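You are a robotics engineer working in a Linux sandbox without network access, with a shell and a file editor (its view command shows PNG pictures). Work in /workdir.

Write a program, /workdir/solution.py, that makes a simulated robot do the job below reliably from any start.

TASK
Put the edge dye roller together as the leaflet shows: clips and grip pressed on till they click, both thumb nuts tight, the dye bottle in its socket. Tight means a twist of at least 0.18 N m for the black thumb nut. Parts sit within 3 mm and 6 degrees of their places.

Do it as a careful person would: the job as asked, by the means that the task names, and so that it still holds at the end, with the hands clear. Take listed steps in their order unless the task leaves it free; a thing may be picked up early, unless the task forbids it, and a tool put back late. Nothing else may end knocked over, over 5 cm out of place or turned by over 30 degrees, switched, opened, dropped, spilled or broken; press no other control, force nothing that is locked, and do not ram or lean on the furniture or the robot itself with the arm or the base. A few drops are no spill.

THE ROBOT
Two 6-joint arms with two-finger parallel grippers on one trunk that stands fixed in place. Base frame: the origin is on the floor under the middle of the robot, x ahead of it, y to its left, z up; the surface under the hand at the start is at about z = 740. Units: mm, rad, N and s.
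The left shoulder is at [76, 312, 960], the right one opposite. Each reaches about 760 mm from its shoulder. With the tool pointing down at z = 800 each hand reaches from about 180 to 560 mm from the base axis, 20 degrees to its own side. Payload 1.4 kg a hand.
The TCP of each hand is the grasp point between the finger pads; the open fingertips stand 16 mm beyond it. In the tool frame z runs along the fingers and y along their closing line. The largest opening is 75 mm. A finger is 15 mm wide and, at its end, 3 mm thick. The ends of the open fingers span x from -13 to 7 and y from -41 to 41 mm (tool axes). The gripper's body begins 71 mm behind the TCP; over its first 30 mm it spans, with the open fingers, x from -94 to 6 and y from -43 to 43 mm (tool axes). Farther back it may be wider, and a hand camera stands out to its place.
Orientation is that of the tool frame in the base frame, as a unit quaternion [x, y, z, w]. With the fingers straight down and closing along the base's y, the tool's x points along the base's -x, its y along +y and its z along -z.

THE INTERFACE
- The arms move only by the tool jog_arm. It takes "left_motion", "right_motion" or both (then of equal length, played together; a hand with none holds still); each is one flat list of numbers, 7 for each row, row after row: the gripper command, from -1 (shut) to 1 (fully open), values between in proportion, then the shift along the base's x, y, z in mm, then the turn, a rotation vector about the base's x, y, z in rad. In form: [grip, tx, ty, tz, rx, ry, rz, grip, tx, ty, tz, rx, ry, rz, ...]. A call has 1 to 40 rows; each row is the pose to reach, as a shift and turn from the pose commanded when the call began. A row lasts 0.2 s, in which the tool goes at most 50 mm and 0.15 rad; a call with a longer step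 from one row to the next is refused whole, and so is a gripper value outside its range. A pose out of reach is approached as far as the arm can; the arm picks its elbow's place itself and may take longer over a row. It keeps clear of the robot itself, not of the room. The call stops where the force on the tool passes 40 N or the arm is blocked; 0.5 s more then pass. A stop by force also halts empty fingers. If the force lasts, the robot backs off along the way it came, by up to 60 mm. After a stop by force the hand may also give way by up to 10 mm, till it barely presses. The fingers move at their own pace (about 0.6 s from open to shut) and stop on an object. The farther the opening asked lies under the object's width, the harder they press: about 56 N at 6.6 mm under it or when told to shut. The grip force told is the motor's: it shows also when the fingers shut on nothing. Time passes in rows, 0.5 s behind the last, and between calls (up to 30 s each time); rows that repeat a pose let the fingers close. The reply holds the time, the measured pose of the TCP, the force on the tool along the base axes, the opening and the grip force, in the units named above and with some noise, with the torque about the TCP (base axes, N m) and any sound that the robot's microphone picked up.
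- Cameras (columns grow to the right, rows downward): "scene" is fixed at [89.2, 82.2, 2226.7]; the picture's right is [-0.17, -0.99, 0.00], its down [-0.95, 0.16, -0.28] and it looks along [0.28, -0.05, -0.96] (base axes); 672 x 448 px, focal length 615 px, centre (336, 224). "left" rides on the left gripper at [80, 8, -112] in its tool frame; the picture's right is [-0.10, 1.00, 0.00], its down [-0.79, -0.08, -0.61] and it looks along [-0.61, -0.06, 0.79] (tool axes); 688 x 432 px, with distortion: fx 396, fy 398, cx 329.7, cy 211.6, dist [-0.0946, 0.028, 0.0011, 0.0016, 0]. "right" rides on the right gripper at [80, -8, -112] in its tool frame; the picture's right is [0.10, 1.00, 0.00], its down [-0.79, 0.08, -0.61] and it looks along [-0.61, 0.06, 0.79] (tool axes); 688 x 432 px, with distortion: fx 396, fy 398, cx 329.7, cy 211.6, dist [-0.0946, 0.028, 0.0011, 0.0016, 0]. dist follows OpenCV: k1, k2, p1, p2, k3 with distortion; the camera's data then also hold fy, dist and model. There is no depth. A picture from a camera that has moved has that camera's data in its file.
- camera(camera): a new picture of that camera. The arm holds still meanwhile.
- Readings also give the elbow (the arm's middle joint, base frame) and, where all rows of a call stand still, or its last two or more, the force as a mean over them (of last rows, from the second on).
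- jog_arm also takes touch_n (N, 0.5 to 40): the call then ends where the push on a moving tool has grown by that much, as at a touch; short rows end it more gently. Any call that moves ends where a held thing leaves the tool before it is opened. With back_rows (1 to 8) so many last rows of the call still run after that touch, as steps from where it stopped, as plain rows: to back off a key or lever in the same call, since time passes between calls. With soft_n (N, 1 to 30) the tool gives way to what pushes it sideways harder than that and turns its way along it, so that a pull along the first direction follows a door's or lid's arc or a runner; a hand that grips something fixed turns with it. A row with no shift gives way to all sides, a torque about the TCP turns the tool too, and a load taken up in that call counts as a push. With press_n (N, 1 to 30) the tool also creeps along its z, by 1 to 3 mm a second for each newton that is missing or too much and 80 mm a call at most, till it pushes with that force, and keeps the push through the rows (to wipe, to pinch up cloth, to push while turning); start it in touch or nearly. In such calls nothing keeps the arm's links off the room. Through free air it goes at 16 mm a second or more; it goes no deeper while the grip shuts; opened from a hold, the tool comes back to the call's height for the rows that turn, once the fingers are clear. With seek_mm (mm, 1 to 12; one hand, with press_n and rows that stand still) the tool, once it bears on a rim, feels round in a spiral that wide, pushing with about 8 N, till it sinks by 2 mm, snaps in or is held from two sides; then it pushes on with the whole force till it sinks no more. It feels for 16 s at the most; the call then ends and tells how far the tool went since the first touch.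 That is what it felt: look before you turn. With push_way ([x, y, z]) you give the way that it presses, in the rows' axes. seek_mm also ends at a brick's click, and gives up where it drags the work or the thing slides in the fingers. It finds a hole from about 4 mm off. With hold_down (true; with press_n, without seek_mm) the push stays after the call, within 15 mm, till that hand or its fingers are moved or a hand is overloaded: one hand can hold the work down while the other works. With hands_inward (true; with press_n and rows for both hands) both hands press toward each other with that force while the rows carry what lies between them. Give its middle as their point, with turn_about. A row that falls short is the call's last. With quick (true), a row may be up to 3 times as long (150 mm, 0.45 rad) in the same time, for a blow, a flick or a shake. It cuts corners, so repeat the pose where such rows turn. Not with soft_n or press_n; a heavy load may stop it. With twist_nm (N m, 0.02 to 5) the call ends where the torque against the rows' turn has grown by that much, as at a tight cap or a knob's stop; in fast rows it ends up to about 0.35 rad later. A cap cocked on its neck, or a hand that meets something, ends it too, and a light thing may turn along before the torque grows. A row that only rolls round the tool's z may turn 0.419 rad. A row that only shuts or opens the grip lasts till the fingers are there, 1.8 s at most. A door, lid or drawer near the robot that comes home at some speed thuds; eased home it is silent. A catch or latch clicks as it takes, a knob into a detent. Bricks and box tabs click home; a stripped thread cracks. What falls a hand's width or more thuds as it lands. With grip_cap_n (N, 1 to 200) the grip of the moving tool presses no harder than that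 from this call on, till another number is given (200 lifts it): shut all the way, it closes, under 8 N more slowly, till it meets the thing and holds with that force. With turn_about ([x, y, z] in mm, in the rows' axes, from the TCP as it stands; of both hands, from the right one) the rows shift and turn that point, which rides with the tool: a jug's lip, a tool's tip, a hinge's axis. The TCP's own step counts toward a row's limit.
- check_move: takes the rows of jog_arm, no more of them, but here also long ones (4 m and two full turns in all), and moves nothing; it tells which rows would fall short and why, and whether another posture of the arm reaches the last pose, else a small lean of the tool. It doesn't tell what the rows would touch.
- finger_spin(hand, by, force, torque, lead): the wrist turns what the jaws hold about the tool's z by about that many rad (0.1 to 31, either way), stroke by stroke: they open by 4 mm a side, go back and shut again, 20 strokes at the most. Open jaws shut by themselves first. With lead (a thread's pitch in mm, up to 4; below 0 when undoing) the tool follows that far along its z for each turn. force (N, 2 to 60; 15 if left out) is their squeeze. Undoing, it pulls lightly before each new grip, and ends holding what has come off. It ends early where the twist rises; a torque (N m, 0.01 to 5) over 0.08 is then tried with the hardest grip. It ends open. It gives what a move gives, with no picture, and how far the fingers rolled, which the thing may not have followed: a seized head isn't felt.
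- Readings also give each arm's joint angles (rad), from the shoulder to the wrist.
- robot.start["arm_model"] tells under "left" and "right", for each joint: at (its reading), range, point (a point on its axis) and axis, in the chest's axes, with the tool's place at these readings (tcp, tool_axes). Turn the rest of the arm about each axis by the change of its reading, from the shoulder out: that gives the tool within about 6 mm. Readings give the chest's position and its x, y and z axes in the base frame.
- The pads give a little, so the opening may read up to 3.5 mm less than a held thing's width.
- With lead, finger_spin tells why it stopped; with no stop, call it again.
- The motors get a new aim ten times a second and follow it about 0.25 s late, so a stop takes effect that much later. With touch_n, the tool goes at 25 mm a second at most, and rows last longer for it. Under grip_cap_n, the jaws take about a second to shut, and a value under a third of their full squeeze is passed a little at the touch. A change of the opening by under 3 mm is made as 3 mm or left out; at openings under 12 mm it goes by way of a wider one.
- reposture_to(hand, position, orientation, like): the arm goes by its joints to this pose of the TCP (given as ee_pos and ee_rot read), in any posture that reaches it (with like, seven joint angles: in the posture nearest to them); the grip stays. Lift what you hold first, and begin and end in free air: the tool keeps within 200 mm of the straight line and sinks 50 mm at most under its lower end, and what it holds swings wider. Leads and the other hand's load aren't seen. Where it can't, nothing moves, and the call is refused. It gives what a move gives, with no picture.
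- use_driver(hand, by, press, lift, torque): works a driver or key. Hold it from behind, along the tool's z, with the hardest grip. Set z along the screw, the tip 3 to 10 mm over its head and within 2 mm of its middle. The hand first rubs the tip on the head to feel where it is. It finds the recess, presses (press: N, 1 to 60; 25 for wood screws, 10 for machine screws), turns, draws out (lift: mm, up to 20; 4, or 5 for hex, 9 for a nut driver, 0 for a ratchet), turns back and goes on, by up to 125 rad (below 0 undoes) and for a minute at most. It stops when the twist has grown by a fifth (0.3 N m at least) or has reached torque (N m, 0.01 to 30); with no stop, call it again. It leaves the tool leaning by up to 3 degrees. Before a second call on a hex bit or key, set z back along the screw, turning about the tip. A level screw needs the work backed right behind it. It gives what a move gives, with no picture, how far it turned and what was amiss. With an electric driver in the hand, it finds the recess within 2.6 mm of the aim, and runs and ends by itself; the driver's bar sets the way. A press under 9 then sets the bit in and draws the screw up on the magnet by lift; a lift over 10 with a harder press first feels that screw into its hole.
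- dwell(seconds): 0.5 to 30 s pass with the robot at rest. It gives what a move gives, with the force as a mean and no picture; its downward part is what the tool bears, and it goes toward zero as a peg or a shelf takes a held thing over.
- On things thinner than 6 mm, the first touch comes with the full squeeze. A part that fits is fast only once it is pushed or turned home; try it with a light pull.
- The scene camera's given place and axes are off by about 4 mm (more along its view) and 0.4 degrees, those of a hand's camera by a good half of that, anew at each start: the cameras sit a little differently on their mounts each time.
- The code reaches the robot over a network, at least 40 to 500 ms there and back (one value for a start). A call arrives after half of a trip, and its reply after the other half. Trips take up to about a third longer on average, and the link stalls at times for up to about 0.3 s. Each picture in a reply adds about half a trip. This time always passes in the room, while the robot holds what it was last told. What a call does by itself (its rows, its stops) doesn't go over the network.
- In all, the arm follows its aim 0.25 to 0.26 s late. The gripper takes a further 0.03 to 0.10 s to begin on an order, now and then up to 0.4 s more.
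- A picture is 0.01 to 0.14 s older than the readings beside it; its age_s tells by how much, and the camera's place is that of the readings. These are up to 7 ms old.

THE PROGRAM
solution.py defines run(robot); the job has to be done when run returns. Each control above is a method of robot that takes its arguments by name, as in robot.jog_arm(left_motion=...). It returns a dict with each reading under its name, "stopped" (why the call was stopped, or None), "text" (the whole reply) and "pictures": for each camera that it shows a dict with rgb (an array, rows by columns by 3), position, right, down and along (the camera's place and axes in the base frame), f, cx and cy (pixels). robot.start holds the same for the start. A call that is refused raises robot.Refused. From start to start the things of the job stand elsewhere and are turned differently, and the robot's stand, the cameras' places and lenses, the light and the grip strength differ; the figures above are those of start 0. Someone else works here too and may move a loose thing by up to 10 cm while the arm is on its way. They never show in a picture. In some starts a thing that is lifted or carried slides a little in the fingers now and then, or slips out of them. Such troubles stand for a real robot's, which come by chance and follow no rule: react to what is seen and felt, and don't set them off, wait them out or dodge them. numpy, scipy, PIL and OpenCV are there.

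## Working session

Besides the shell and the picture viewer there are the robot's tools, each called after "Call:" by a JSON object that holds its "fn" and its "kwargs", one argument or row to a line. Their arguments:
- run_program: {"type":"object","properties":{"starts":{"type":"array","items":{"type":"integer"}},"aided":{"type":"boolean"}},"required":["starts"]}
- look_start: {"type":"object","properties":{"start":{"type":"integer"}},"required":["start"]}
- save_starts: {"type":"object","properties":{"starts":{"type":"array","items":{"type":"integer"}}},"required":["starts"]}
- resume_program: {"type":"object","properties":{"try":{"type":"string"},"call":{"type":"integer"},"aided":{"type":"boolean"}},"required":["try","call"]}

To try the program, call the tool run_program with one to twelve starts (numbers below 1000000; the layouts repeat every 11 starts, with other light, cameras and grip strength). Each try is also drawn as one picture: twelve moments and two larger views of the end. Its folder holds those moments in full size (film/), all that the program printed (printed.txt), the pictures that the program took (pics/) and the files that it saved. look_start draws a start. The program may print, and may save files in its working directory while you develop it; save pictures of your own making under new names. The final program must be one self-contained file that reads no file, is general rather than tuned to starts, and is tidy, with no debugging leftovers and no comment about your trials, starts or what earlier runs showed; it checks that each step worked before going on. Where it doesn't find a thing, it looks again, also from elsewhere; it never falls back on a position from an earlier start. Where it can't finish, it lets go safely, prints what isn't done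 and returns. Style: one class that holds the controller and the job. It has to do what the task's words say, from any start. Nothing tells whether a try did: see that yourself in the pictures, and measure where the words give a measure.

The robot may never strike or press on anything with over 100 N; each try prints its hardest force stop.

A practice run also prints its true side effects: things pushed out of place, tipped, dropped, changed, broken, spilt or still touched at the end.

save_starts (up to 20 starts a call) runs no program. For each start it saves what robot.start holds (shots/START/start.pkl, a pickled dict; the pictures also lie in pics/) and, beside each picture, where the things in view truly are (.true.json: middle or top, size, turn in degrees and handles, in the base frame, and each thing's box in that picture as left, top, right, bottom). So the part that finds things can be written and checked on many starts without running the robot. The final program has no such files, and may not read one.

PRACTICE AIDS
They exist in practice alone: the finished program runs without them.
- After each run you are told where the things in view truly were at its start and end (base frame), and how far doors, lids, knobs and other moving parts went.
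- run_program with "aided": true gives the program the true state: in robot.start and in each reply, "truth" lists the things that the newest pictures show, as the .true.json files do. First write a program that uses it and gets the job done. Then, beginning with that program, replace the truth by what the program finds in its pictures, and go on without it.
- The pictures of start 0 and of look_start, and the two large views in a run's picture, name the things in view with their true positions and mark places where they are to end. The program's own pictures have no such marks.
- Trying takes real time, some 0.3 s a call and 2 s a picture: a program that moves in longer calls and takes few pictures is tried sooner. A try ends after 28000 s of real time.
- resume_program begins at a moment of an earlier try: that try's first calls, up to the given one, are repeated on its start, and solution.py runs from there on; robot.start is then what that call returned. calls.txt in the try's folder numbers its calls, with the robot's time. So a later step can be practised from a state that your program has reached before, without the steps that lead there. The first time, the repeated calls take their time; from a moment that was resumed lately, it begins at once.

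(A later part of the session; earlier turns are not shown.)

```bash
cd /workdir; sed -n 330,825p src/e_job.py
```

```text
        found = scan(view.picture, camera, sort, stances(sort, 6 if fixture else 15), spot[:2] - reach,
                     spot[:2] + reach, TABLE, hiding)

        def tried(pose, own_doubt):
            rows = self.riding(pose, arm)
            fit = align(view.picture, camera, sort.laden, pose, own_doubt + rows @ self.spread @ rows.T, others,
                        self.rng, pose)
            return [Record(fit=fit, guess=pose, own_doubt=own_doubt, score=fit.agreement)] if fit else []

        flat = []
        for _, pose in distinct(found, sort, 3 if fixture else 7, sort.radius / 2, 25):
            ray = carry(pose, sort.middle) - camera[:3, 3]
            floor = self.floor_at(carry(pose, sort.middle) + ray * 9 / ray[2])
            flat += tried(shifted(pose, ray * (floor - TABLE) / ray[2]), doubt(6, 0.4, 0.3, 7))
        flat.sort(key=lambda f: -f.score)
        heights = self.maps()[-1]
        askew = [f for each in flat[:0 if fixture else 3]
                 if height_at(heights, carry(each.fit.pose, sort.form.corners)).max() > TABLE + MARGINS[-1] + 2
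                 for f in tried(each.fit.pose, doubt(5, 5, 9, 5)) if lowest(sort.form, f.fit.pose) > TABLE - 6]
        hinted = [f for pose in hints for f in tried(pose, doubt(3, 0.9, 1.5, 3))]
        return max(hinted + flat + askew, key=lambda f: f.score - 0.06 * (f.own_doubt[2, 2] > 1), default=None)

    def adopt(self, view, sort, found):
        thing = self.add(sort, found.guess, found.own_doubt + doubt(30, 0, 0, 10))
        self.measure(view, thing, found.fit.pose, sort.laden)
        thing.agreement = None
        return thing

    def leads(self, sort):
        """Places where the scene camera shows something like that part, which no known thing accounts for."""
        if self.overview is None:
            for arm in self.arms:
                self.park(arm)
            picture = self.robot.camera(camera='scene')['pictures']['scene']
            self.overview = dict(picture, levels=picture['rgb'] * white_balance(picture, given_camera(picture)))
        hiding = self.standing(*[t for t in self.things if t.sort in FIXTURES and sort not in FIXTURES])
        turns = stances(sort, 6 if sort in FIXTURES else 15 if sort.radius > 30 else 45)
        found = scan(self.overview, given_camera(self.overview), sort, turns, *WORK_AREA, TABLE, hiding)
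        spots = [carry(pose, sort.middle) for _, pose in distinct(found, sort, 12, max(30, sort.radius * 0.7))]
        return [s for s in spots if s[0] > WORK_AREA[0, 0] and min(norm(s - a.shoulder) for a in self.arms) < 745][:6]

    def places_to_look(self, sort, hints):
        for pose in hints:
            yield carry(pose, sort.middle), 50, 0
        for pose in hints[-1:]:
            yield carry(pose, sort.middle), 130, 1
            self.overview = None
        for spot in self.leads(sort):
            yield spot, 45, 0
        for spot in lattice((310, -600, TABLE), (710, 600, TABLE), 200):
            yield spot, 130, -1

    def find(self, sort, hints=()):
        """Looks for one more thing of a sort: at hinted poses, where the scene camera shows its like, everywhere."""
        for spot, reach, side in self.places_to_look(sort, hints):
            view = self.go_and_look(spot, away=int(200 + sort.radius / 2 + reach / 2), side=side)
            found = view and self.recognise(view, sort, spot, reach, hints)
            if not found or found.score < SEEN:
                continue
            thing = self.adopt(view, sort, found)
            for rider, place in sort.riders:
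                self.add(rider, thing.pose @ frame(place), doubt(1.0, 0.4, 0.6, 0.8), thing)
            if sort in FIXTURES and found.score > SURE:
                return thing
            spot = carry(thing.pose, sort.middle)
            view = self.go_and_look(spot, thing, away=int(190 + sort.radius / 2), side=side - 1 if side > -1 else 1)
            if sort in FIXTURES or (thing.agreement or 0) > max(SEEN + 0.03, found.score - 0.15, 0.95 - found.score):
                return thing
            self.forget(thing)
            found = view and self.recognise(view, sort, spot, 35)
            if found and found.score > SURE:
                return self.adopt(view, sort, found)
        raise RuntimeError(f'no {sort.name} can be found')

    def survey(self):
        for sort in FIXTURES + LOOSE:
            while len(self.known(sort)) < max(1, len(sort.seats)):
                self.find(sort)

    # ------------------------------------------------------------ planning

    def grasp_costs(self, sort, grasps, poses, maps, finger_gap, steepest, run_up=ORIGIN):
        """What it costs to hold a part, by pose, arm, grasp and spin of the part."""
        turned = np.array(poses)[:, None] @ sort.spins
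        local = np.array([g.pose for g in grasps])
        own, widths, spots = (np.array(v) for v in zip(*[(g.cost, g.pinch.width, g.spot) for g in grasps]))
        up = turned[..., 2, :3]
        n, s, g = np.nonzero((np.abs(up @ local[:, :3, 1].T) < np.sin(rad(steepest)))
                             & (up @ local[:, :3, 2].T < -0.2) & np.isfinite(own))
        tools = turned[n, s] @ local[g]
        before = tools.copy()
        before[:, :3, 3] += run_up
        above = before.copy()
        above[:, 2, 3] += 25
        room = np.array([np.min([inverse(arm.shoulder, p)[1] for p in (tools, before, above)], axis=0)
                         for arm in self.arms])
        free = np.zeros(len(tools))
        for width in set(widths):
            k = np.flatnonzero((widths[g] == width) & (room.max(axis=0) > 0.03))
            points = np.r_[skin(min(width + 2 * finger_gap, WIDEST)), skin(width)[:2 * len(FINGER_SKIN):2]]
            free[k] = clearance(maps, tools[k], points)
            if abs(run_up[1]) > 1:
                free[k] = np.minimum(free[k], clearance(maps, before[k], points))
        overhang = np.einsum('kij,kj->ki', turned[n, s, :3, :3], sort.middle - spots[g])
        twist = sort.weight * (np.cross(overhang, Z) * tools[:, :3, 1]).sum(axis=1)
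        cost = (own[g] + np.interp(free, (0, *MARGINS), (np.inf, 5, 1.6, 0.4, 0)) + (twist / 25) ** 2
                + 2 * (1 + tools[:, 2, 2]) + 4 * tools[:, 2, 1] ** 2
                + np.where(room > 0.03, 40 * np.maximum(0.25 - room, 0) ** 2 + 0.03 / np.maximum(room, 0.03), np.inf))
        table = np.full((len(turned), 2, len(grasps), len(sort.spins)), np.inf, np.float32)
        table[n, :, g, s] = np.nan_to_num(cost.T, nan=np.inf, posinf=np.inf)
        return table

    def best_spins(self, *how):
        table = self.grasp_costs(*how)
        return table.min(axis=3), table.argmin(axis=3)

    def free_spots(self, thing, maps):
        """A few places on the bare table, with room around them, to set a part down."""
        room = cv2.distanceTransform((maps[0] < TABLE + 2).astype(np.uint8), cv2.DIST_L2, 3)
        spots = lattice((290, -520, TABLE), (560, 520, TABLE), 15)
        wide = height_at(room, spots) - thing.sort.radius
        base = self.known(BASE)[0].pose[:3, 3]
        in_the_way = np.exp(-((spots[:, 1] - base[1]) / 130) ** 2) * (thing.sort is BOTTLE)
        worth = np.minimum(wide, 65) - np.abs(spots[:, 1]) / 25 - np.abs(spots[:, 0] - 380) / 8 - 40 * in_the_way
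        chosen = []
        for k in np.argsort(-worth):
            if wide[k] > 25 and len(chosen) < 4 and all(norm(spots[k] - other) > 130 for other in chosen):
                chosen.append(spots[k])
        return chosen

    def plan(self, thing, seat, held=None, aside=False):
        """The first move on the cheapest way of a part to its seat, by way of the table where it must be.

        held: the arm and grasp that already hold it; aside: the first move has to end on the table."""
        sort, maps = thing.sort, self.maps(thing)
        grasps = grasps_of(sort)
        if held:
            grasps = grasps + [held.grasp]
            start = np.full((2, len(grasps)), np.inf)
            start[int(held.arm is self.arms[1]), -1] = 0
        else:
            (start,), (spin,) = self.best_spins(sort, grasps, [thing.pose], maps, PICK_GAP, 22)
        goals = [self.seat_pose(sort, seat)]
        (fit,), (end_spin,) = self.best_spins(sort, grasps, goals, maps, RELEASE_GAP, 46, -sort.way * (sort.entry + 6))
        total = start + fit + (np.inf if aside else 0)
        a, g = np.unravel_index(total.argmin(), total.shape)
        goal, cost = goals[0] @ sort.spins[end_spin[a, g]], total[a, g]
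        if cost > 14:
            goals = [resting(sort, R, spot) for spot in self.free_spots(thing, maps)
                     for R in stances(sort, 30, fallen=False)]
            take, spins = self.best_spins(sort, grasps, goals, maps, PICK_GAP, 8)
            leans = round(360 / LEAN_STEP)
            tips = (0, -1, 1, -2, 2) if sort in LOOSE or sort is GRIP else (0,)
            index = np.arange(len(grasps))
            like = np.array([np.where(index < len(sort.grasps), index // leans * leans + (index + k) % leans, index)
                             for k in tips])
            put = take[:, :, like] + 0.7 * np.square(tips)[:, None]
            to_go = fit
            for _ in range(3):
                onward = put.min(axis=2) + 10 + np.minimum((take + to_go).min(axis=(1, 2)), 1000)[:, None, None]
                to_go = np.minimum(fit, onward.min(axis=0))
            if (start + onward).min() < min(cost, np.inf if aside else 1000):
                n, a, g = np.unravel_index((start + onward).argmin(), onward.shape)
                other = like[put[n, a, :, g].argmin(), g]
                goal = goals[n] @ sort.spins[spins[n, a, other]] @ grasps[other].pose @ inv(grasps[g].pose)
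                goal, cost, seat = shifted(goal, Z * (TABLE - lowest(sort.form, goal))), (start + onward).min(), None
        if not np.isfinite(cost):
            return None
        return Record(arm=self.arms[a], grasp=grasps[g], spin=None if held else sort.spins[spin[a, g]], goal=goal,
                      end_spin=sort.spins[end_spin[a, g]], seat=seat, cost=cost)

    def seat_pose(self, sort, seat):
        """Where a part is to go, given how the parts that take it have come to sit."""
        base = self.known(BASE)[0].pose
        pose = base @ sort.seats[seat]
        hosts = [t for t in self.things if t.sort.name == sort.host and t.seat is not None
                 and (len(sort.seats) == 1 or t.seat == seat)]
        moves = []
        for host in hosts:
            due = base @ host.sort.seats[host.seat]
            moves.append((lever(pose[:3, 3] - due[:3, 3] if len(hosts) == 1 else (pose - due)[2, 3] * Z)
                          @ misplacement(host.sort, host.pose, due))[:3])
        return shifted(pose, np.mean(moves, axis=0)) if hosts else pose

    # ------------------------------------------------------------ taking and letting go

    def stand_off(self, arm, pose, back=45):
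        """Goes to where the camera overlooks what a hand at that pose would reach."""
        self.travel(arm, self.raised(arm, shifted(pose, 10 * Z - back * pose[:3, 2])))

    def over(self, thing, tool):
        """The tool pose, moved up along its pads till the fingertips clear a part."""
        top = carry(thing.pose, thing.sort.form.corners)[:, 2].max()
        height = np.clip(top - carry(tool, FINGER_SKIN)[:, 2].min() + 5, 8, 45)
        return shifted(tool, height * unit(Z - tool[2, 1] * tool[:3, 1]))

    def lose(self, thing, why):
        """Gives a part up as missing, and keeps the poses where it most likely is."""
        hints = [self.pose_of(thing)]
        if thing.arm:
            thing.arm.load = None
            near = [pose for pose in [thing.origin] + [self.seat_pose(thing.sort, k) for k in range(len(thing.sort.seats))]
                    if norm((pose - hints[0])[:2, 3]) < 30]
            hints = near + [resting(thing.sort, hints[0][:3, :3], np.r_[hints[0][:2, 3], TABLE])]
        self.hints[thing.sort.name] = hints
        self.forget(thing)
        raise LookupError(f'the {thing.sort.name} {why}')

    def close_in(self, arm, thing, grasp):
        """Brings the open fingers round a standing part."""
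        arm.asked = WIDEST
        self.stand_off(arm, self.over(thing, thing.pose @ grasp.pose))
        self.loosen(thing, doubt(1.5, 0.3, 0.5, 1.5))
        self.look(arm, thing)
        if (thing.agreement or 0) < SEEN:
            self.lose(thing, 'is not where it was')
        arm.asked = min(grasp.pinch.width + 2 * PICK_GAP, WIDEST)
        self.travel(arm, self.over(thing, thing.pose @ grasp.pose))
        self.settle(arm, self.over(thing, thing.pose @ grasp.pose), within=1.5, tries=2)
        self.look(arm, thing)
        self.creep(arm, thing.pose @ grasp.pose, pace=3)
        for _ in range(3):
            self.look(arm, thing)
            off = gap(self.tool(arm), thing.pose @ grasp.pose)
            if norm(off * (1, 1, 1, 40, 40, 40)) < 1.7:
                break
            self.settle(arm, thing.pose @ grasp.pose, tries=2)

    def slide_doubt(self, thing, slide, twist):
        """The covariance of a held part's pose after it may have slid between the pads."""
        carried = lever(thing.pose[:3, 3] - (0, 0, 9))
        sizes = np.r_[slide, 0.2 + slide / 20, slide, rad((0.3 + twist / 12, twist, 0.3 + twist / 12))]
        return carried @ np.diag(sizes ** 2) @ carried.T

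    def take_hold(self, arm, thing, pinch):
        """Shuts the fingers, which squares the part to the pads."""
        pose, thing.origin = inv(self.tool(arm)) @ thing.pose, thing.pose
        self.open_to(arm, 0)
        if not pinch.width - 4.5 < arm.opening < pinch.width + 2:
            self.open_to(arm, pinch.width + 2 * PICK_GAP + 4)
            self.creep(arm, self.over(thing, self.tool(arm)), pace=4)
            self.lose(thing, 'was missed')
        point, axis = carry(pose, pinch.point), pose[:3, :3] @ pinch.axis
        R = swing(axis, Y * np.sign(axis[1])) @ pose[:3, :3]
        thing.pose, thing.arm, thing.seat = frame(point * (1, 0, 1) - R @ pinch.point, R), arm, None
        arm.load, arm.pinch = thing, pinch
        self.tie(thing, self.riding(None, None), self.slide_doubt(thing, 1.0, 2.0) + doubt(0.3, 0.3, 0.5, 0.5))

    def check_hold(self, arm, *wanted, slide=1.0):
        """Measures the held part, and what lies beyond it."""
        thing = arm.load
        self.loosen(thing, self.slide_doubt(thing, slide, 1.5 * slide))
        view = self.look(arm, thing, *wanted)
        if (thing.agreement or 0) < SEEN:
            self.loosen(thing, self.slide_doubt(thing, 5, 12))
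            self.measure(view, thing)
        if arm.opening < arm.pinch.width - 4.5:
            self.lose(thing, 'has slipped out')

    def pick(self, thing, move):
        arm = move.arm
        thing.pose = thing.pose @ move.spin
        self.close_in(arm, thing, move.grasp)
        self.take_hold(arm, thing, move.grasp.pinch)
        self.creep(arm, shifted(self.tool(arm), 22 * Z), pace=3)
        self.check_hold(arm)

    def let_go(self, arm):
        """Takes the push off, opens the fingers and draws them away."""
        thing, tool = arm.load, self.tool(arm)
        rows = self.riding(self.pose_of(thing), arm) + self.relative(arm, thing)
        thing.pose, thing.arm, arm.load = self.pose_of(thing), None, None
        self.tie(thing, rows, doubt(0.8, 0.8, 1.2, 1.2))
        self.send(arm, line_to(arm.aim, arm.read, 15))
        self.open_to(arm, arm.pinch.width + 2 * RELEASE_GAP)
        self.creep(arm, within_reach(arm.shoulder, self.over(thing, tool)), pace=3)
        self.stand_off(arm, self.planned(arm), 35)
        self.open_to(arm, WIDEST)

    def set_down(self, arm, goal):
        """Lays the held part on the table, and sees how it has come to lie."""
        thing = arm.load
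        self.travel(arm, self.raised(arm, shifted(goal @ inv(thing.pose), 20 * Z)))
        self.check_hold(arm, slide=2)
        self.settle(arm, shifted(goal @ inv(thing.pose), 8 * Z), within=2, tries=2)
        for _ in range(5):
            self.creep(arm, shifted(self.planned(arm), -6 * Z))
            if self.tool(arm)[2, 3] - self.planned(arm)[2, 3] > 3.5:
                break
        self.let_go(arm)
        self.forget(thing)
        self.find(thing.sort, [thing.pose])

    # ------------------------------------------------------------ fitting

    def off_seat(self, thing, seat):
        """The twist from a part's seat to where it is."""
        return misplacement(thing.sort, self.pose_of(thing), self.seat_pose(thing.sort, seat))

    def height_left(self, thing, seat):
        """How far the part, at its hindmost corner, still is from its seat."""
        off, sort = self.off_seat(thing, seat), thing.sort
        return -((off[:3] + np.cross(off[3:], sort.form.corners)) @ sort.way).min()

    def entering(self, thing, move, height, aside=ORIGIN):
        """The tool pose that holds a part at some height before its seat."""
        seat = self.seat_pose(thing.sort, move.seat)
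        return seat @ frame(aside - height * thing.sort.way) @ move.end_spin @ inv(thing.pose)

    def line_up(self, thing, move, height):
        arm = thing.arm
        for _ in range(3):
            self.settle(arm, self.entering(thing, move, height), within=1.1, tries=2)
            self.check_hold(arm, self.known(BASE)[0], slide=0.3)
            off = self.off_seat(thing, move.seat)
            if norm(np.r_[np.cross(off[:3], thing.sort.way), off[3:] * 40]) < 1.5:
                break

    def feel_in(self, thing, move):
        """Lowers a lined-up part in short steps, pushing and rocking it harder where it sticks."""
        arm, sort = thing.arm, thing.sort
        force = stuck = 0
        for _ in range(9):
            before = -self.off_seat(thing, move.seat)[:3] @ sort.way
            inside = before < sort.entry - 2.5
            height = max(min(before, sort.entry + 1.5) - (7 if inside else 6), -3)
            self.creep(arm, self.entering(thing, move, height), pace=1.5, sway=1.3 + 0.4 * stuck, push=sort.way * force)
            left = -self.off_seat(thing, move.seat)[:3] @ sort.way
            self.note('feel', thing, move.seat, height, float(force))
            stuck = stuck + 1 if left > before - 1.2 else 0
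            if stuck > 1 or (left < 1 and height < -2):
                return
            force = np.clip(force + 0.4 * (left - height - 1), 0, 5 if left < sort.entry - 2.5 else 1)

    def press(self, thing, move):
        arm = thing.arm
        way = self.seat_pose(thing.sort, move.seat)[:3, :3] @ thing.sort.way
        for force in (6, 12, 18, 24):
            self.send(arm, line_to(arm.aim, self.command_for(arm, self.tool(arm), way * force), 6)
                      + self.shaken(arm, self.tool(arm), way * force))
            self.note('press', thing, move.seat, force)
            if 'click' in self.reply['text']:
                break
        self.send(arm, line_to(arm.aim, arm.read, 15))
        return True

    def note(self, *what):
        pass

    def insert(self, thing, move):
        arm, sort, base = thing.arm, thing.sort, self.known(BASE)[0]
        self.travel(arm, self.raised(arm, self.entering(thing, move, sort.entry + 12)))
        self.check_hold(arm, base, slide=2)
        for attempt in range(6):
            self.line_up(thing, move, sort.entry + 4)
            self.note('lined up', thing, move.seat, attempt)
            self.feel_in(thing, move)
            self.check_hold(arm, base, slide=1.5)
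            self.note('looked', thing, move.seat, self.height_left(thing, move.seat))
            if sort in (CLIP, GRIP) and self.height_left(thing, move.seat) < sort.entry - 1.5:
                self.press(thing, move)
                self.check_hold(arm, base, slide=1.5)
                self.note('pressed', thing, move.seat)
            if self.height_left(thing, move.seat) < (sort.entry + 1.5 if sort is NUT else 2.3):
                return
            self.creep(arm, self.entering(thing, move, sort.entry + 5), pace=3)
        raise RuntimeError(f'the {sort.name} does not go in')

    def strokes_for(self, nut, arm):
        """The grasp of a nut on its stud that allows the longest turn, and that turn's first and last angle."""
        grasps = [g for g in grasps_of(NUT) if g.pinch is NUT.pinches[0]]
        costs = self.grasp_costs(NUT, grasps, [nut], self.maps(), RELEASE_GAP + 1, 8)[0, int(arm is self.arms[1])]
        best = (-np.inf,)
        for count in range(2, 14):
            worst = np.max([np.roll(costs, k, axis=1) for k in range(count + 1)], axis=0)
            g, first = np.unravel_index(worst.argmin(), worst.shape)
            best = max(best, (np.log(count) * 6 - worst[g, first], g, first * 15, (first - count) * 15))
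        if not np.isfinite(best[0]):
            raise RuntimeError('the nut cannot be turned')
        return grasps[best[1]], best[2], best[3]

    def screw_down(self, thing, move):
        arm, seat = thing.arm, self.seat_pose(NUT, move.seat)
        height = -self.off_seat(thing, move.seat)[:3] @ NUT.way
        here = self.tool(arm)
        spin = seat @ frame(R=turn(Z, 0))
        poses = [seat @ frame(R=turn(Z, -a)) @ inv(seat) @ here for a in np.arange(6, 121, 6)]
        room = inverse(arm.shoulder, np.array(poses))[1] > 0.05
        free = clearance(self.maps(), np.array(poses), skin(arm.opening)) > 0
        poses = poses[:int(np.cumprod(room & free).sum())]
        self.note('first turn', thing, move.seat, len(poses) * 6)
        if poses:
            self.send(arm, [self.command_for(arm, p, -2 * Z) for p in poses])
        self.check_hold(arm, self.known(BASE)[0])
        self.note('turned', thing, move.seat)
        self.let_go(arm)
        self.look(arm, thing)
        self.note('free', thing, move.seat)
        thing.pose = frame(thing.pose[:3, 3], seat[:3, :3])
        kept, self.things = self.things, [t for t in self.things if t is not thing]
        grasp, first, last = self.strokes_for(thing.pose, arm)
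        self.things = kept
        self.note('strokes', thing, move.seat, first, last, angle(grasp.pose[:3, 2], -Z))
        thing.pose = thing.pose @ frame(R=turn(Z, first))
        self.close_in(arm, thing, grasp)
        angles = (last - first) * eased(rad(first - last) * 300, 42)
        for k in range(45):
            seat = self.seat_pose(NUT, move.seat)
            nut = frame(np.r_[seat[:2, 3], thing.pose[2, 3]], seat[:3, :3]) @ frame(R=turn(Z, first))
            path = [nut @ frame(R=turn(Z, a)) @ grasp.pose for a in np.r_[0, angles]]
            self.open_to(arm, 0)
            width = arm.opening
            self.send(arm, [self.command_for(arm, p, -1.0 * Z) for p in path[1:]])
            lag = gap(self.tool(arm), path[-1])
            self.note('stroke', thing, move.seat, k, width, 'lag', lag[:3].round(1), np.degrees(lag[3:]).round(1), 'T', arm.torque, arm.force)
            if np.degrees(lag[5]) > 4:
                break
            self.send(arm, [arm.read])
            self.open_to(arm, 27 + 2 * RELEASE_GAP + 2)
            self.send(arm, [self.command_for(arm, p) for p in path[-2::-1]])
            if k % 3 == 0:
                self.loosen(thing, doubt(0.2, 1, 0.3, 0))
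                self.look(arm, self.known(BASE)[0], thing)
        self.take_hold(arm, thing, grasp.pinch)

    def sits(self, view, thing, seat):
        """Whether a picture shows a part in its seat as well as anywhere near it; if so, it counts as fitted."""
        sort, base = thing.sort, self.known(BASE)[0]
        self.measure(view, thing)
        off, free = self.off_seat(thing, seat), thing.agreement or 0
        pose = nudged(thing.pose, -off)
        rows = self.riding(pose, base) - self.riding(pose, view.arm)
        fit = align(view.picture, self.camera_of(view.arm), sort.form, pose, sort.play + rows @ self.spread @ rows.T,
                    self.around(view.arm, thing), self.rng)
        self.note('released', thing, seat, f'{free:.2f}', f'{fit.agreement:.2f}' if fit else None)
        if not fit or fit.agreement < max(SEEN - 0.05, free - 0.05):
            return False
        if abs(misplacement(sort, fit.pose, pose)[:3] @ sort.way) > 1.5:
            return False
        thing.pose, thing.seat = pose, seat
        self.tie(thing, self.riding(pose, base), sort.play)
        self.measure(view, thing)
        return True

    def loose(self, sort):
        """The parts of a sort that are still to be fitted; looks for those that are missing."""
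        while len(self.known(sort)) < len(sort.seats):
            self.find(sort, self.hints.pop(sort.name, ()))
        return [thing for thing in self.known(sort) if thing.seat is None]

    def install(self, sort):
        """Brings one more part of a sort to a free seat."""
        for _ in range(10):
            try:
                seats = set(range(len(sort.seats))) - {thing.seat for thing in self.known(sort)}
                moves = [(self.plan(thing, seat), thing) for thing in self.loose(sort) for seat in seats]
                move, thing = min(moves, key=lambda m: m[0].cost if m[0] else np.inf)
                if move is None:
                    raise RuntimeError(f'the {sort.name} cannot be reached')
                self.pick(thing, move)
                if move.seat is None:
                    self.set_down(move.arm, move.goal)
                    continue
                self.insert(thing, move)
                if sort is NUT:
                    self.screw_down(thing, move)
                self.let_go(move.arm)
                if self.sits(self.look(move.arm, self.known(BASE)[0], but=thing), thing, move.seat):
                    return
            except LookupError as mishap:
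                print(mishap)
        raise RuntimeError(f'the {sort.name} could not be fitted')

    def clear_base(self):
        """Takes away the loose parts that lie on the base."""
        for _ in range(8):
            base = self.known(BASE)[0]
            on_base = [t for sort in LOOSE for t in self.loose(sort) if (
                np.abs(carry(inv(base.pose) @ t.pose, sort.form.corners)[:, :2]) < (82, 102)).all(axis=1).any()]
            if not on_base:
                return
            move = self.plan(on_base[0], 0, aside=True)
            if move is None:
                raise RuntimeError(f'the {on_base[0].sort.name} cannot be taken off the base')
            try:
                self.pick(on_base[0], move)
                self.set_down(move.arm, move.goal)
            except LookupError as mishap:
                print(mishap)

    def work(self, steps=STEPS):
        self.survey()
        self.clear_base()
        for sort in steps:
            while self.loose(sort):
                self.install(sort)
```

```bash
cd /workdir; cat dev/sim.py; cat dev/env.py dev/ed.py dev/ov.py dev/mv.py; cat tmp/t6.py; ls runs; cat dev/probe_body.py
```

```text
"""offline kinematic mock with a crude renderer; usage: sim.py START [method]"""
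exec(open('/workdir/dev/wrap.py').read())
BASES={10:(482.5,199),1:(483,-199),8:(533,-50),6:(534,50),0:(533,-50),2:(533,0),3:(533,-50),4:(533,-50),5:(533,-50),7:(583,50),9:(533,50)}
def layout(st):
    f=f'/workdir/dev/layout{st}.pkl'
    if os.path.exists(f): return [[KINDS[n],M] for n,M in pickle.load(open(f,'rb'))]
    T=json.load(open(f'/workdir/shots/{st}/pics/000_scene.true.json'))['things']; W=[[BASE,frame((*BASES[st],740))]]
    for x in T:
        s=NAMES[x['name']]; R=turn(Z,x['yaw']+90)
        if s is WIPER or s is PLATE:
            b=PARTS_BOARD if s is WIPER else ROLLER_REST; q=[p for r,p in b.riders if r is s][0]
            M=frame(np.r_[(x['centre']-R@np.array(q,float))[:2],740],R); W.append([b,M]); W+=[[r,M@frame(p)] for r,p in b.riders]
        if s in LOOSE:
            if x['tilt']>60: R=R@turn(X,90 if x['tilt']<130 else 180)
            W.append([s,resting(s,R,np.r_[x['centre'][:2],x['foot_top_z'][0]])])
    return W
RAYS={}
def render(p,cam,items):
    h,w=p['rgb'].shape[:2]; key=(p['f'],p['cx'])
    if key not in RAYS:
        r=sight(p,np.eye(4),np.stack(np.meshgrid(np.arange(w),np.arange(h)),-1).reshape(-1,2)).reshape(h,w,3); RAYS[key]=r.astype('f')
    rays=RAYS[key]; im=np.tile(np.float32(TONES['table']),(h,w,1)); zb=np.full((h,w),1e9,'f'); eye=cam[:3,3]
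    for form,M in items:
        for so in form.solids:
            C=carry(M,so.corners); px,d=project(p,cam,C)
            if d.min()<4: continue
            lo=np.clip(px.min(0)-8,0,(w,h)).astype(int); hi=np.clip(px.max(0)+9,0,(w,h)).astype(int)
            if (hi-lo).min()<1: continue
            sl=np.s_[lo[1]:hi[1],lo[0]:hi[0]]; L=inv(M)@cam; n=(so.planes[:,:3]@L[:3,:3]).astype('f')
            slope=rays[sl]@n.T+1e-9; t=-(so.planes[:,:3]@L[:3,3]+so.planes[:,3]).astype('f')/slope
            ent=np.where(slope<0,t,0); k=ent.argmax(-1); e=ent.max(-1); hit=(e<np.where(slope>0,t,1e9).min(-1))&(e<zb[sl])&(e>0)
            tone=np.nan_to_num(np.array(TONES[so.tone],float),nan=150); sh=0.75+0.3*(so.planes[:,:3]@M[:3,:3].T)@unit((0.5,0.3,0.8))
            zb[sl][hit]=e[hit]; im[sl][hit]=sh[k[hit],None]*tone
    return np.clip(cv2.GaussianBlur(im,(0,0),0.8)+rng.normal(size=im.shape)*1.5,0,255).astype(np.uint8)
class Sim:
    class Refused(Exception): pass
    def __init__(s,st):
        s.start=pickle.load(open(f'/workdir/shots/{st}/start.pkl','rb')); s.W=layout(st%11); s.st={k:v for k,v in s.start.items() if k!='pictures'}; s.st['text']=''
        s.cmd={h:lib.pose(s.st,h) for h in('left','right')}; s.mount={h:inv(s.cmd[h])@given_camera(s.start['pictures'][h]) for h in s.cmd}
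        s.at=dict(s.cmd); s.held={h:None for h in s.cmd}; s.w={h:75. for h in s.cmd}; s.n=0; s.spin=0
        s.start=dict(s.start,pictures={h:s.camera(h)['pictures'][h] for h in('left','right','scene')})
    def camera(s,camera):
        p=dict(s.start['pictures'][camera]); items=[(k.form,M) for k,M in s.W]
        if camera=='scene': cam=given_camera(p)
        else:
            cam=s.at[camera]@s.mount[camera]; p.update(position=cam[:3,3],right=cam[:3,0],down=cam[:3,1],along=cam[:3,2]); items+=hand_items(s.at[camera],s.w[camera])[1:]
        p['rgb']=render(p,cam,items); s.n+=1; s.st['clock']+=.3
        return {'pictures':{camera:p},'text':'','stopped':None}
    def seated(s,t): return any(norm((s.W[0][1]@q-t[1])[:3,3])<2 for q in t[0].seats)
    def jog_arm(s,left_motion=None,right_motion=None,**k):
        s.n+=1; s.st=dict(s.st,text='',stopped=None)
        for h,m in(('left',left_motion),('right',right_motion)):
            if m is None: continue
            m=np.array(m).reshape(-1,7); assert 0<len(m)<=40 and abs(m[:,0]).max()<=1; M0=prev=s.cmd[h]; s.st['clock']+=len(m)*.2+.8
            for r in m:
                F=nudged(M0,r[1:]); g=gap(F,prev); assert norm(g[:3])<50 and norm(g[3:])<.15,'step'
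                if inverse(lib.SH[h],F)[1]<-.03: print('unreachable row',s.n,h,F[:3,3])
                prev=F; ask=(r[0]+1)*37.5
                if s.held[h] and ask>s.w[h]+1: s.held[h]=None
                if not s.held[h]:
                    if ask<s.w[h]-1:
                        for t in s.W:
                            for q in t[0].pinches:
                                for S in t[0].spins:
                                    L=inv(F)@t[1]@S
                                    if not s.held[h] and abs((L[:3,:3]@q.axis)[1])>.98 and norm(carry(L,q.point)-(0,0,9))<10 and ask<q.width<s.w[h]+1: s.held[h]=(t,inv(F)@t[1]); s.w[h]=q.width-1
                    if not s.held[h]: s.w[h]=ask
                else:
                    t=s.held[h][0]; Jq=jacobian(lib.SH[h],inverse(lib.SH[h],F)[0]); F=nudged(F,-Jq@(Jq[2]*t[0].weight/1000/STIFFNESS)); M=F@s.held[h][1]
                    for seat in t[0].seats:
                        d=(inv(s.W[0][1]@seat)@M)[:3,3]; over=d@t[0].way+(9 if t[0] is NUT and s.spin<40 else 0); s.spin+=t[0] is NUT and norm(d)<12
                        if norm(np.cross(d,t[0].way))<9 and over>0: F=shifted(F,-t[0].way*over)
                    F=shifted(F,Z*max(0,740-lowest(t[0].form,F@s.held[h][1]))); t[1]=F@s.held[h][1]
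            s.cmd[h]=prev; s.at[h]=F; s.st[h+'_ee_pos']=list(F[:3,3]); s.st[h+'_ee_rot']=list(Rotation.from_matrix(F[:3,:3]).as_quat()); s.st[h+'_gripper_width']=s.w[h]
        return s.st
if __name__=='__main__':
    st=int(sys.argv[1]); d=f'/workdir/runs/sim{st}'; os.system(f'rm -rf {d}'); os.makedirs(d); os.chdir(d); sim=Sim(st); sim.n=0
    j=Dev(sim)
    def part(steps):
        for sort in FIXTURES+(BOTTLE,):
            while len(j.known(sort))<max(1,len(sort.seats)): j.find(sort)
        for sort in steps:
            while j.loose(sort): j.install(sort)
    j.go((lambda:part([KINDS[n] for n in sys.argv[2].split(',')])) if len(sys.argv)>2 else j.work,500)
import sys,os; sys.path.insert(0,'/workdir/dev'); os.environ['OPENBLAS_NUM_THREADS']='1'
import lib,pickle,time,json,glob
for _f in sorted(glob.glob('/workdir/src/*.py')): exec(compile(open(_f).read(),_f,'exec'))
np.set_printoptions(precision=2,suppress=True,linewidth=200)
rng=np.random.default_rng(0)
def draw(p,cam,items,scene,sc=2,col=(255,0,255),im=None):
    if im is None: im=cv2.resize(p['rgb'],None,fx=sc,fy=sc,interpolation=cv2.INTER_CUBIC)
    for f,M in items:
        for q in outline(p,cam,f,M,scene).pixels: cv2.circle(im,tuple(((q+.5)*sc*16-8).round().astype(int)),11,col,-1,cv2.LINE_AA,4)
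    return im
def show(ims,out='/workdir/tmp/a.png',cols=2,flip=False):
    ims=[(i[::-1,::-1] if flip else i) for i in ims]
    H=max(i.shape[0] for i in ims);W=max(i.shape[1] for i in ims)
    ims=[np.pad(i,((0,H-i.shape[0]),(0,W-i.shape[1]),(0,0))) for i in ims]
    while len(ims)%cols: ims.append(ims[0]*0)
    cv2.imwrite(out,np.vstack([np.hstack(ims[i:i+cols]) for i in range(0,len(ims),cols)])[:,:,::-1])
NAMES={'dye trough':TROUGH,'small dye bottle':BOTTLE,'bearing cheek':CHEEK,'black wiper bar':WIPER,'brass roller':ROLLER,'steel work plate':PLATE,'blue guide fence':FENCE,'red bearing clip':CLIP,'black turning grip':GRIP,'black thumb nut':NUT,'roller parts board':PARTS_BOARD,'roller rest':ROLLER_REST}
def sub(f,a,b):
    f='/workdir/'+f; s=open(f).read(); assert s.count(a)==1,(f,s.count(a),a); open(f,'w').write(s.replace(a,b))
def J(a,b): sub('src/e_job.py',a,b)
def method(name,new,f='src/e_job.py'):
    import re
    f='/workdir/'+f; s=open(f).read(); m=re.search(r'^( *)def '+name+r'\(',s,re.M); assert m,name
    ind=m.group(1); e=re.search(r'\n\n+(?='+ind+r'[^\s]|\Z)' if not ind else r'\n\n+(?= {0,4}[^\s])|\n*\Z',s[m.start():]); end=m.start()+e.start() if e else len(s)
    open(f,'w').write(s[:m.start()]+new.strip('\n')+s[end:])
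"""ov.py run pic [pic..] : overlay of the belief after each picture (next picture at or after that call); env Z=zoom on thing name, RAW=1 raw, RAW=2 both"""
exec(open('/workdir/dev/wrap.py').read())
ims=[]; run=None; sc=float(os.environ.get('S',1)); Zm=os.environ.get('Z'); RAW=int(os.environ.get('RAW',0))
for a in sys.argv[1:]:
    if not a.isdigit(): run=a; continue
    k=int(a); k=next(i for i in range(k,k+30) if os.path.exists(f'/workdir/runs/{run}/st/p{i}.pkl'))
    p,h=picture(run,k); j=restore(run,k); arm=j.arms[h=='right']; cam=j.camera_of(arm); sc_=j.around(arm)
    for raw in ((0,),(1,),(1,0))[RAW]:
        im=draw(p,cam,sc_[5:],sc_,sc) if not raw else cv2.resize(p['rgb'],None,fx=sc,fy=sc,interpolation=cv2.INTER_CUBIC)
        if Zm:
            pt=j.tool(arm)[:3,3]+j.tool(arm)[:3,2]*14 if Zm=='tcp' else min((carry(j.pose_of(t),t.sort.middle) for t in j.known(KINDS[Zm])),key=lambda c:norm(c-j.tool(arm)[:3,3]))
            u,v=(project(p,cam,pt)[0]*sc).astype(int); W=int(os.environ.get('W',220)); im=np.pad(im,((W,W),(W,W),(0,0)))[max(v,0)+W//4:max(v,0)+2*W-W//4,max(u,0):max(u,0)+2*W]
        im=im[::-1,::-1].copy(); cv2.putText(im,f'{run} {k}',(4,16),0,.5,(255,255,0),1); ims.append(im)
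show(ims,cols=int(os.environ.get('C',2)))
"""mv.py run a b : calls a..b"""
import pickle,sys,numpy as np
np.set_printoptions(precision=2,suppress=True,linewidth=220)
f=open(f'/workdir/runs/{sys.argv[1]}/mv.pkl','rb'); a,b=map(int,sys.argv[2:4])
for _ in range(100000):
    try: n,name,k,r=pickle.load(f)
    except EOFError: break
    if a<=n<=b:
        h='left' if 'left_motion' in k else 'right'; m=np.reshape(k[h+'_motion'],(-1,7))
        print(n,h[0],len(m),m[-1],'pos',r[h+'_ee_pos'],'w',r[h+'_gripper_width'],'gf',r[h+'_gripper_force'],'F',r[h+'_wrist_force'],'T',r[h+'_ft_torque'],r['stopped'] or '')
exec(open('/workdir/dev/sim.py').read().split("if __name__")[0])
BASES.update({10:(482.5,199),1:(483,-199),8:(533,-50),6:(534,50),0:(533,-50),2:(533,0),3:(533,-50),4:(533,-50),5:(533,-50),7:(583,50),9:(533,50)})
q=np.array([.3,.5,1.4,.7,.3,-.5]); sh=np.array([60,300,960.]); Jn=np.array([gap(forward(sh,q+e*1e-6),forward(sh,q))/1e-6 for e in np.eye(6)]).T; assert abs(Jn-jacobian(sh,q)).max()<1e-2
for st in map(int,sys.argv[1:]):
    j=Job(Sim(st)); o=f'L{st}'; t0=time.time()
    for s,M in layout(st): j.add(s,M,doubt(1,1,1,1))
    b=j.things[0].pose
    for t in list(j.things):
        if t.sort in LOOSE and (abs(t.pose[:2,3]-b[:2,3])<(85,105)).all(): j.forget(t); j.add(t.sort,resting(t.sort,LEVEL,np.array([330,200,740.])),doubt(1,1,1,1))
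    for sort in STEPS:
        for seat in range(len(sort.seats)):
            t=[t for t in j.known(sort) if t.seat is None][0]; o+=f' {sort.name[:3]}:'
            for k in range(4):
                m=j.plan(t,seat)
                if m is None: o+='NONE'; break
                T=m.goal@m.grasp.pose; o+=f'{m.arm.name[0]}{m.cost:.0f}/{angle(T[:3,2],-Z):.0f}'; t.pose=m.goal
                if m.seat is not None: break
                o+='>'; R=min(stances(sort,2,False),key=lambda R:norm(rotvec(nearest_spin(sort,frame(R=R),t.pose)[:3,:3]@t.pose[:3,:3].T))); t.pose=resting(sort,R,np.r_[carry(t.pose,sort.middle)[:2],740])
            t.pose=j.seat_pose(sort,seat); t.seat=seat
    print(o,round(time.time()-t0),flush=True)
002_start1
003_start0
004_start0
005_start4
006_start4
007_start4
008_start15
008_start4
009_start15
009_start4
010_start0
010_start1
010_start10
010_start2
010_start3
010_start4
010_start5
010_start6
010_start7
010_start8
010_start9
011_start0
011_start1
011_start10
011_start6
011_start8
012_start1
012_start10
012_start3
012_start4
012_start7
013_start10
013_start11
013_start3
013_start4
013_start5
013_start7
013_start8
013_start9
sim3
sim4
sim8
def probe_body(j):
    rng=np.random.default_rng(1); out=[]
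    for arm in j.arms:
        for other in j.arms:
            if other is not arm: j.park(other)
        j.travel(arm,frame(arm.shoulder+(270,-150*arm.side,0),aimed(-20*arm.side,0,0)))
        poses=[]
        for _ in range(40000):
            p=np.array([rng.uniform(170,400),rng.uniform(-330,330),rng.uniform(750,930)])
            M=frame(p,aimed(heading(p-arm.shoulder),rng.uniform(-40,50),rng.uniform(-120,120))@turn(X,rng.normal()*15))
            q,room=inverse(arm.shoulder,M)
            if np.minimum(q-LIMITS[:,0],LIMITS[:,1]-q).min()>.05 and distance(forward(arm.shoulder,q),M)<.5 and carry(M,HAND_SKIN)[:,0].min()<250: poses.append(M)
            if len(poses)>=450: break
        for M in poses:
            try: r=j.robot.r.check_move(**{arm.name+'_motion':[1.0,*map(float,gap(M,arm.aim))]}); out.append((arm.name,M,r['text']))
            except j.robot.Refused as e: out.append((arm.name,M,'REFUSED '+str(e)))
        pickle.dump(out,open('body.pkl','wb'))
```

View /workdir/start0/pics/000_scene.png

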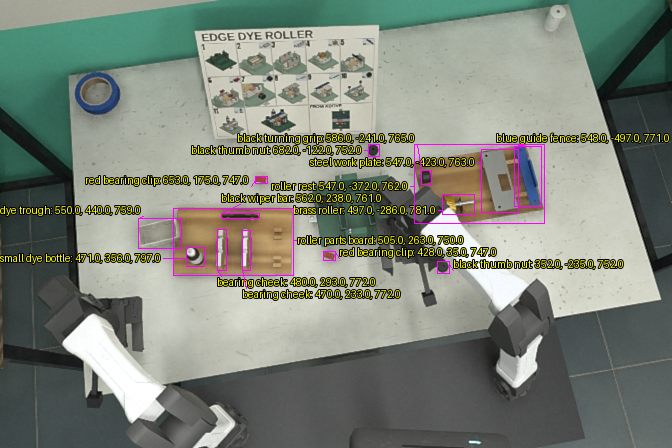

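```bash
cd /workdir; grep -v '^       pic' runs/013_start10/log.txt | cut -c1-210 | sed -n 14,130p
```

```text
       clip:0.52(0.3 -0.3 -0.1)5.5
[19 48s] FOUND clip (424.8 366.9 741.3)(140.5 28.0 0.0)
[21 55s] recognise clip (382 599 748) 45 0.52 (381.7 603.4 739.7)(-24.2 -0.3 -0.0) 
       clip:0.52(1.1 1.5 -0.4)24.7
[23 58s] FOUND clip (381.5 603.7 739.8)(-24.3 -0.1 0.0)
[23 58s] PICK cheek (465.1 495.8 748.8)(3.8 0.0 0.0) left seat 0 cost 0.8 w 10 z (0.13 0.01 -0.99) x (-0.99 -0.06 -0.13) -> z (0.13 -0.00 -0.99) x (-0.99 -0.01 -0.13)
[36 78s] held open 9.6 vs plan (0.0 -0.1 1.2)(-0.3 0.0 -0.2)
[40 86s] lined up cheek 0 (-0.2 0.0 18.9)(0.1 0.0 0.1) 0 F (0.6 -0.2 -0.3) lag (-0.1 -0.1 0.7)
[41 88s] feel cheek 0 (0.8 -0.2 11.9)(0.1 -0.2 -0.2) 9.5 0.0 F (-1.6 0.1 -0.7) lag (0.7 -0.3 2.4)
[42 90s] feel cheek 0 (0.1 -0.6 6.4)(-0.0 -0.0 -0.3) 5.9 0.6 F (-1.7 -0.3 -0.6) lag (0.9 -0.9 2.2)
[43 92s] feel cheek 0 (0.4 -0.1 -0.7)(0.2 -0.3 -0.1) -0.6 0.4 F (0.2 -0.5 -0.3) lag (0.8 -0.4 0.9)
[44 94s] feel cheek 0 (0.6 0.4 -1.0)(0.2 -0.2 0.0) -3 0.0 F (-2.0 0.1 -0.8) lag (0.5 0.3 2.0)
[45 94s] looked cheek 0 (1.1 0.3 -1.2)(0.3 -0.5 0.2) -0.8 F (-2.0 0.1 -0.8) lag (0.0 -0.1 2.2)
[51 102s] released cheek 0 (0.5 0.4 -1.7)(0.1 -0.7 -0.2) 0.82 0.82
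       cheek:0.82(-0.7 0.3 -0.3)0.3
[51 102s] PICK cheek (459.8 556.6 748.8)(3.9 -0.3 0.2) left seat 1 cost 0.8 w 10 z (0.26 0.02 -0.96) x (-0.96 -0.07 -0.26) -> z (0.26 0.00 -0.97) x (-0.97 -0.01 -0.26)
[61 118s] held open 9.6 vs plan (0.2 -0.1 1.8)(-0.4 0.0 0.0)
[66 128s] lined up cheek 1 (-0.5 -1.1 18.6)(0.0 0.3 -0.0) 0 F (0.8 -0.2 -1.5) lag (-0.3 -0.9 0.6)
[67 130s] feel cheek 1 (1.0 0.5 12.0)(0.1 0.0 -0.1) 9.5 0.0 F (3.9 -0.1 -0.5) lag (1.0 0.5 2.5)
[68 132s] feel cheek 1 (0.3 0.7 4.3)(0.1 0.4 -0.1) 6.0 0.6 F (0.7 -0.8 -0.5) lag (2.0 0.4 -0.0)
[69 135s] feel cheek 1 (0.3 0.7 -0.4)(-0.1 -0.1 -0.0) -2.7 0.0 F (-0.7 0.9 0.7) lag (0.3 0.8 2.4)
[70 135s] looked cheek 1 (-1.3 -0.4 1.0)(-0.4 0.4 -0.0) 1.3 F (-0.7 0.9 0.7) lag (-0.5 0.1 2.7)
[76 143s] released cheek 1 (-1.0 -1.4 0.3)(-1.2 0.2 -0.0) 0.84 0.85
       cheek:0.85(-0.4 -1.3 -0.2)1.2
[76 143s] PICK roller (536.7 -5.9 780.8)(-22.5 0.1 0.0) left seat 0 cost 1.1 w 20 z (0.46 -0.19 -0.87) x (-0.80 0.33 -0.50) -> z (0.50 0.01 -0.86) x (-0.86 -0.01 -0.50)
[87 161s] held open 19.8 vs plan (0.4 0.1 0.2)(0.0 0.0 0.0)
[98 178s] lined up roller 0 (-1.2 -1.2 21.0)(-0.2 -0.0 -0.1) 0 F (-2.3 1.0 -3.7) lag (-0.8 -0.6 0.4)
[99 181s] feel roller 0 (-1.2 1.1 13.0)(-0.1 -0.0 -0.1) 12.0 0.0 F (2.6 -1.7 -4.8) lag (-1.3 1.0 1.0)
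[100 183s] feel roller 0 (-0.1 -1.1 7.2)(-0.1 -0.0 -0.0) 6.0 0.0 F (-3.3 0.4 -3.6) lag (-0.3 -1.3 1.3)
[101 185s] feel roller 0 (0.6 0.5 0.7)(-0.0 -0.0 0.1) 0.2 0.1 F (-0.8 -0.3 -3.9) lag (0.9 0.3 1.0)
[102 187s] feel roller 0 (1.3 0.4 -0.0)(-0.0 -0.0 -0.0) -3 0.0 F (-3.2 0.4 -1.6) lag (1.3 0.4 3.3)
[103 187s] looked roller 0 (0.1 -0.5 0.4)(-0.1 -0.0 -0.1) 0.5 F (-3.2 0.4 -1.6) lag (0.2 -0.2 3.8)
[109 197s] released roller 0 (0.5 -0.5 0.6)(-0.2 -0.0 0.3) 0.63 0.61
       roller:0.61(0.7 -0.5 0.3)0.2
[109 197s] PICK clip (377.6 603.9 739.8)(-23.8 -0.1 0.0) left seat 1 cost 3.4 w 14 z (0.00 -0.00 -1.00) x (-0.92 0.40 -0.00) -> z (0.00 -0.00 -1.00) x (-1.00 -0.02 -0.00)
[123 220s] held open 12.9 vs plan (0.1 0.0 -0.8)(0.0 0.1 0.0)
[127 228s] lined up clip 1 (1.0 -0.1 9.9)(0.0 -0.2 0.1) 0 F (-2.9 0.2 -0.2) lag (0.2 -0.4 0.2)
[128 231s] feel clip 1 (-0.5 -1.2 2.3)(0.1 -0.0 -0.1) 1.5 0.0 F (0.7 0.1 0.3) lag (-0.5 -1.4 0.7)
[129 233s] feel clip 1 (0.0 -0.3 1.8)(0.1 -0.2 -0.1) -3 0.0 F (0.7 0.1 1.4) lag (-0.1 -0.4 4.8)
[130 235s] feel clip 1 (0.2 0.7 1.6)(-0.1 -0.1 0.0) -3 1.5 F (-2.2 -0.3 5.3) lag (1.1 0.3 8.6)
[131 235s] looked clip 1 (-0.1 -0.2 2.3)(0.1 0.2 -0.0) 2.3 F (-2.2 -0.3 5.3) lag (0.7 -0.3 8.7)
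[132 237s] press clip 1 (-0.1 -0.7 2.0)(0.1 0.2 -0.1) 6 F (-1.9 0.5 4.0) lag (3.7 -1.8 15.5)
[133 240s] press clip 1 (-0.2 -0.4 0.6)(0.4 0.2 -0.1) 12 F (-2.3 0.1 11.3) lag (8.0 -2.7 30.1)
[134 243s] press clip 1 (-0.3 0.3 -0.4)(0.5 0.2 -0.1) 18 F (0.9 0.3 18.2) lag (13.2 -3.6 46.0)
[135 246s]    !! heard: snap
[135 246s] press clip 1 (-0.3 1.1 -2.2)(0.5 0.3 -0.1) 24 F (-2.1 -0.1 22.8) lag (19.0 -4.9 60.4)
[137 248s] pressed clip 1 (-0.2 0.1 1.3)(0.2 0.2 -0.1) F (-2.0 -0.2 1.5) lag (-0.1 -0.6 4.1)
[143 255s] released clip 1 (-0.7 0.2 2.3)(0.2 0.9 -0.1) 0.66 0.64
       clip:0.64(0.2 0.1 0.4)0.2
[143 255s] PICK clip (422.6 367.5 741.3)(141.1 28.0 0.0) left seat None cost 19.6 w 14 z (-0.03 0.02 -1.00) x (-0.78 0.63 0.03) -> z (0.25 0.43 -0.87) x (0.43 0.75 0.50)
[156 274s] held open 12.9 vs plan (0.7 0.0 0.2)(0.1 0.6 -0.0)
[168 297s] recognise clip (322 120 749) 50 0.75 (321.1 118.3 740.0)(60.2 0.0 -0.0) 
       clip:0.75(0.0 -0.4 -0.0)0.2
[170 300s] FOUND clip (320.9 118.1 739.8)(59.8 0.1 -0.0)
[170 300s] PICK clip (320.9 118.1 739.8)(59.8 0.1 -0.0) left seat 0 cost 3.0 w 14 z (-0.00 -0.00 -1.00) x (0.50 0.86 -0.00) -> z (0.00 -0.00 -1.00) x (-1.00 -0.02 -0.00)
[185 319s] held open 12.9 vs plan (0.4 0.0 -0.6)(-0.0 1.0 0.1)
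[190 330s] lined up clip 0 (0.3 -0.5 10.4)(0.1 -0.1 -0.1) 0 F (-1.9 1.2 0.1) lag (-0.1 -0.5 0.5)
[191 333s] feel clip 0 (0.7 -1.1 2.5)(0.1 -0.0 -0.1) 1.5 0.0 F (-0.4 0.1 0.3) lag (0.8 -1.3 1.0)
[192 335s] feel clip 0 (0.9 -0.4 1.9)(-0.0 -0.3 0.0) -3 0.0 F (-2.0 0.8 0.4) lag (0.8 -0.5 5.0)
[193 337s] feel clip 0 (0.8 -0.0 2.0)(-0.0 -0.1 0.0) -3 1.6 F (3.5 -0.4 3.1) lag (1.6 -0.7 9.5)
[194 337s] looked clip 0 (0.2 -0.7 2.5)(-0.2 0.0 0.1) 2.5 F (3.5 -0.4 3.1) lag (1.4 -1.4 9.7)
[195 340s] press clip 0 (0.2 -0.3 1.5)(0.2 0.2 0.1) 6 F (-0.2 0.3 6.1) lag (3.2 -2.4 16.2)
[196 343s] press clip 0 (0.5 0.6 0.4)(0.4 0.0 0.1) 12 F (-1.7 0.0 11.2) lag (7.0 -4.4 33.2)
[197 346s] press clip 0 (-0.1 -0.7 -0.9)(0.5 0.1 -0.1) 18 F (-3.6 2.0 16.7) lag (10.8 -9.2 49.9)
[198 349s]    !! heard: snap
[198 349s] press clip 0 (-0.1 -0.3 -2.4)(0.7 0.0 -0.4) 24 F (1.6 0.1 22.9) lag (16.3 -10.4 66.3)
[200 351s] pressed clip 0 (0.4 -0.4 1.3)(0.3 0.0 -0.0) F (-3.4 1.1 1.0) lag (0.2 -0.1 3.8)
[206 358s] released clip 0 (-0.4 -0.2 2.6)(0.1 0.5 -0.2) 0.65 0.63
       clip:0.63(0.5 -0.2 0.4)0.2
[206 358s] PICK grip (634.0 -5.5 765.0)(-22.0 0.1 -0.0) right seat 0 cost 8.9 w 32 z (0.42 0.49 -0.77) x (-0.15 -0.79 -0.59) -> z (0.20 0.61 -0.77) x (0.17 -0.79 -0.59)
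[217 381s] held open 30.4 vs plan (1.0 0.2 -1.1)(-0.1 0.3 -0.2)
[222 390s] lined up grip 0 (0.9 -20.0 -1.2)(-0.1 -0.0 -0.0) 0 F (-1.2 -2.0 -0.3) lag (-0.3 -0.6 -0.6)
[223 393s] feel grip 0 (0.3 -11.0 -0.6)(-0.2 -0.0 0.0) 9.5 0.0 F (-1.8 -1.0 0.8) lag (0.2 -1.3 -1.0)
[224 396s] feel grip 0 (0.4 -3.6 0.6)(0.0 0.0 0.2) 4.0 0.2 F (3.1 1.3 -0.8) lag (0.4 -0.7 -0.4)
[225 398s] feel grip 0 (1.7 1.3 -0.4)(-0.2 -0.0 -0.1) -3 0.0 F (-4.0 -3.3 0.5) lag (1.8 -1.6 -0.7)
[226 398s] looked grip 0 (0.5 0.6 -1.0)(-0.3 -0.0 -0.3) -0.4 F (-4.0 -3.3 0.5) lag (0.7 -1.2 -0.4)
[227 402s] press grip 0 (-0.8 6.4 0.7)(0.6 0.0 0.4) 6 F (-4.6 -8.7 0.7) lag (6.6 -30.4 -22.8)
[228 407s]    !! stopped in row 17 (right hand): the arm was blocked; the commanded pose is now the measured one
[228 407s] press grip 0 (-0.7 4.0 -0.8)(-0.5 -0.0 0.0) 12 F (-1.0 -1.1 0.6) lag (1.2 0.8 0.5)
[229 414s]    !! heard: snap / stopped in row 31 (right hand): the arm was blocked; the commanded pose is now the measured one
[229 414s] press grip 0 (-1.5 5.7 0.9)(-1.0 -0.0 -0.1) 18 F (0.2 -0.8 -0.8) lag (1.1 0.8 0.5)
[230 423s]    !! stopped in row 38 (right hand): the arm was blocked; the commanded pose is now the measured one
[230 423s] press grip 0 (-2.3 5.2 2.0)(-2.1 -0.0 -0.4) 24 F (1.6 -0.1 -1.4) lag (1.1 0.8 0.5)
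[232 424s] pressed grip 0 (-1.6 4.3 0.5)(-0.9 -0.0 -0.1) F (-0.3 -1.0 -0.4) lag (1.3 0.8 -0.4)
[238 431s] released grip 0 (-0.9 3.1 -1.1)(-1.1 -0.0 0.3) 0.49 0.45
       grip:0.45(-1.1 1.0 0.1)0.4
[238 431s] END cpu 27
[238 431s] left flaws (0.2 -0.6 0.1 0.8 1.4 1.8)
[238 431s] right flaws (-0.7 1.1 0.3 1.8 1.4 -0.7)
```

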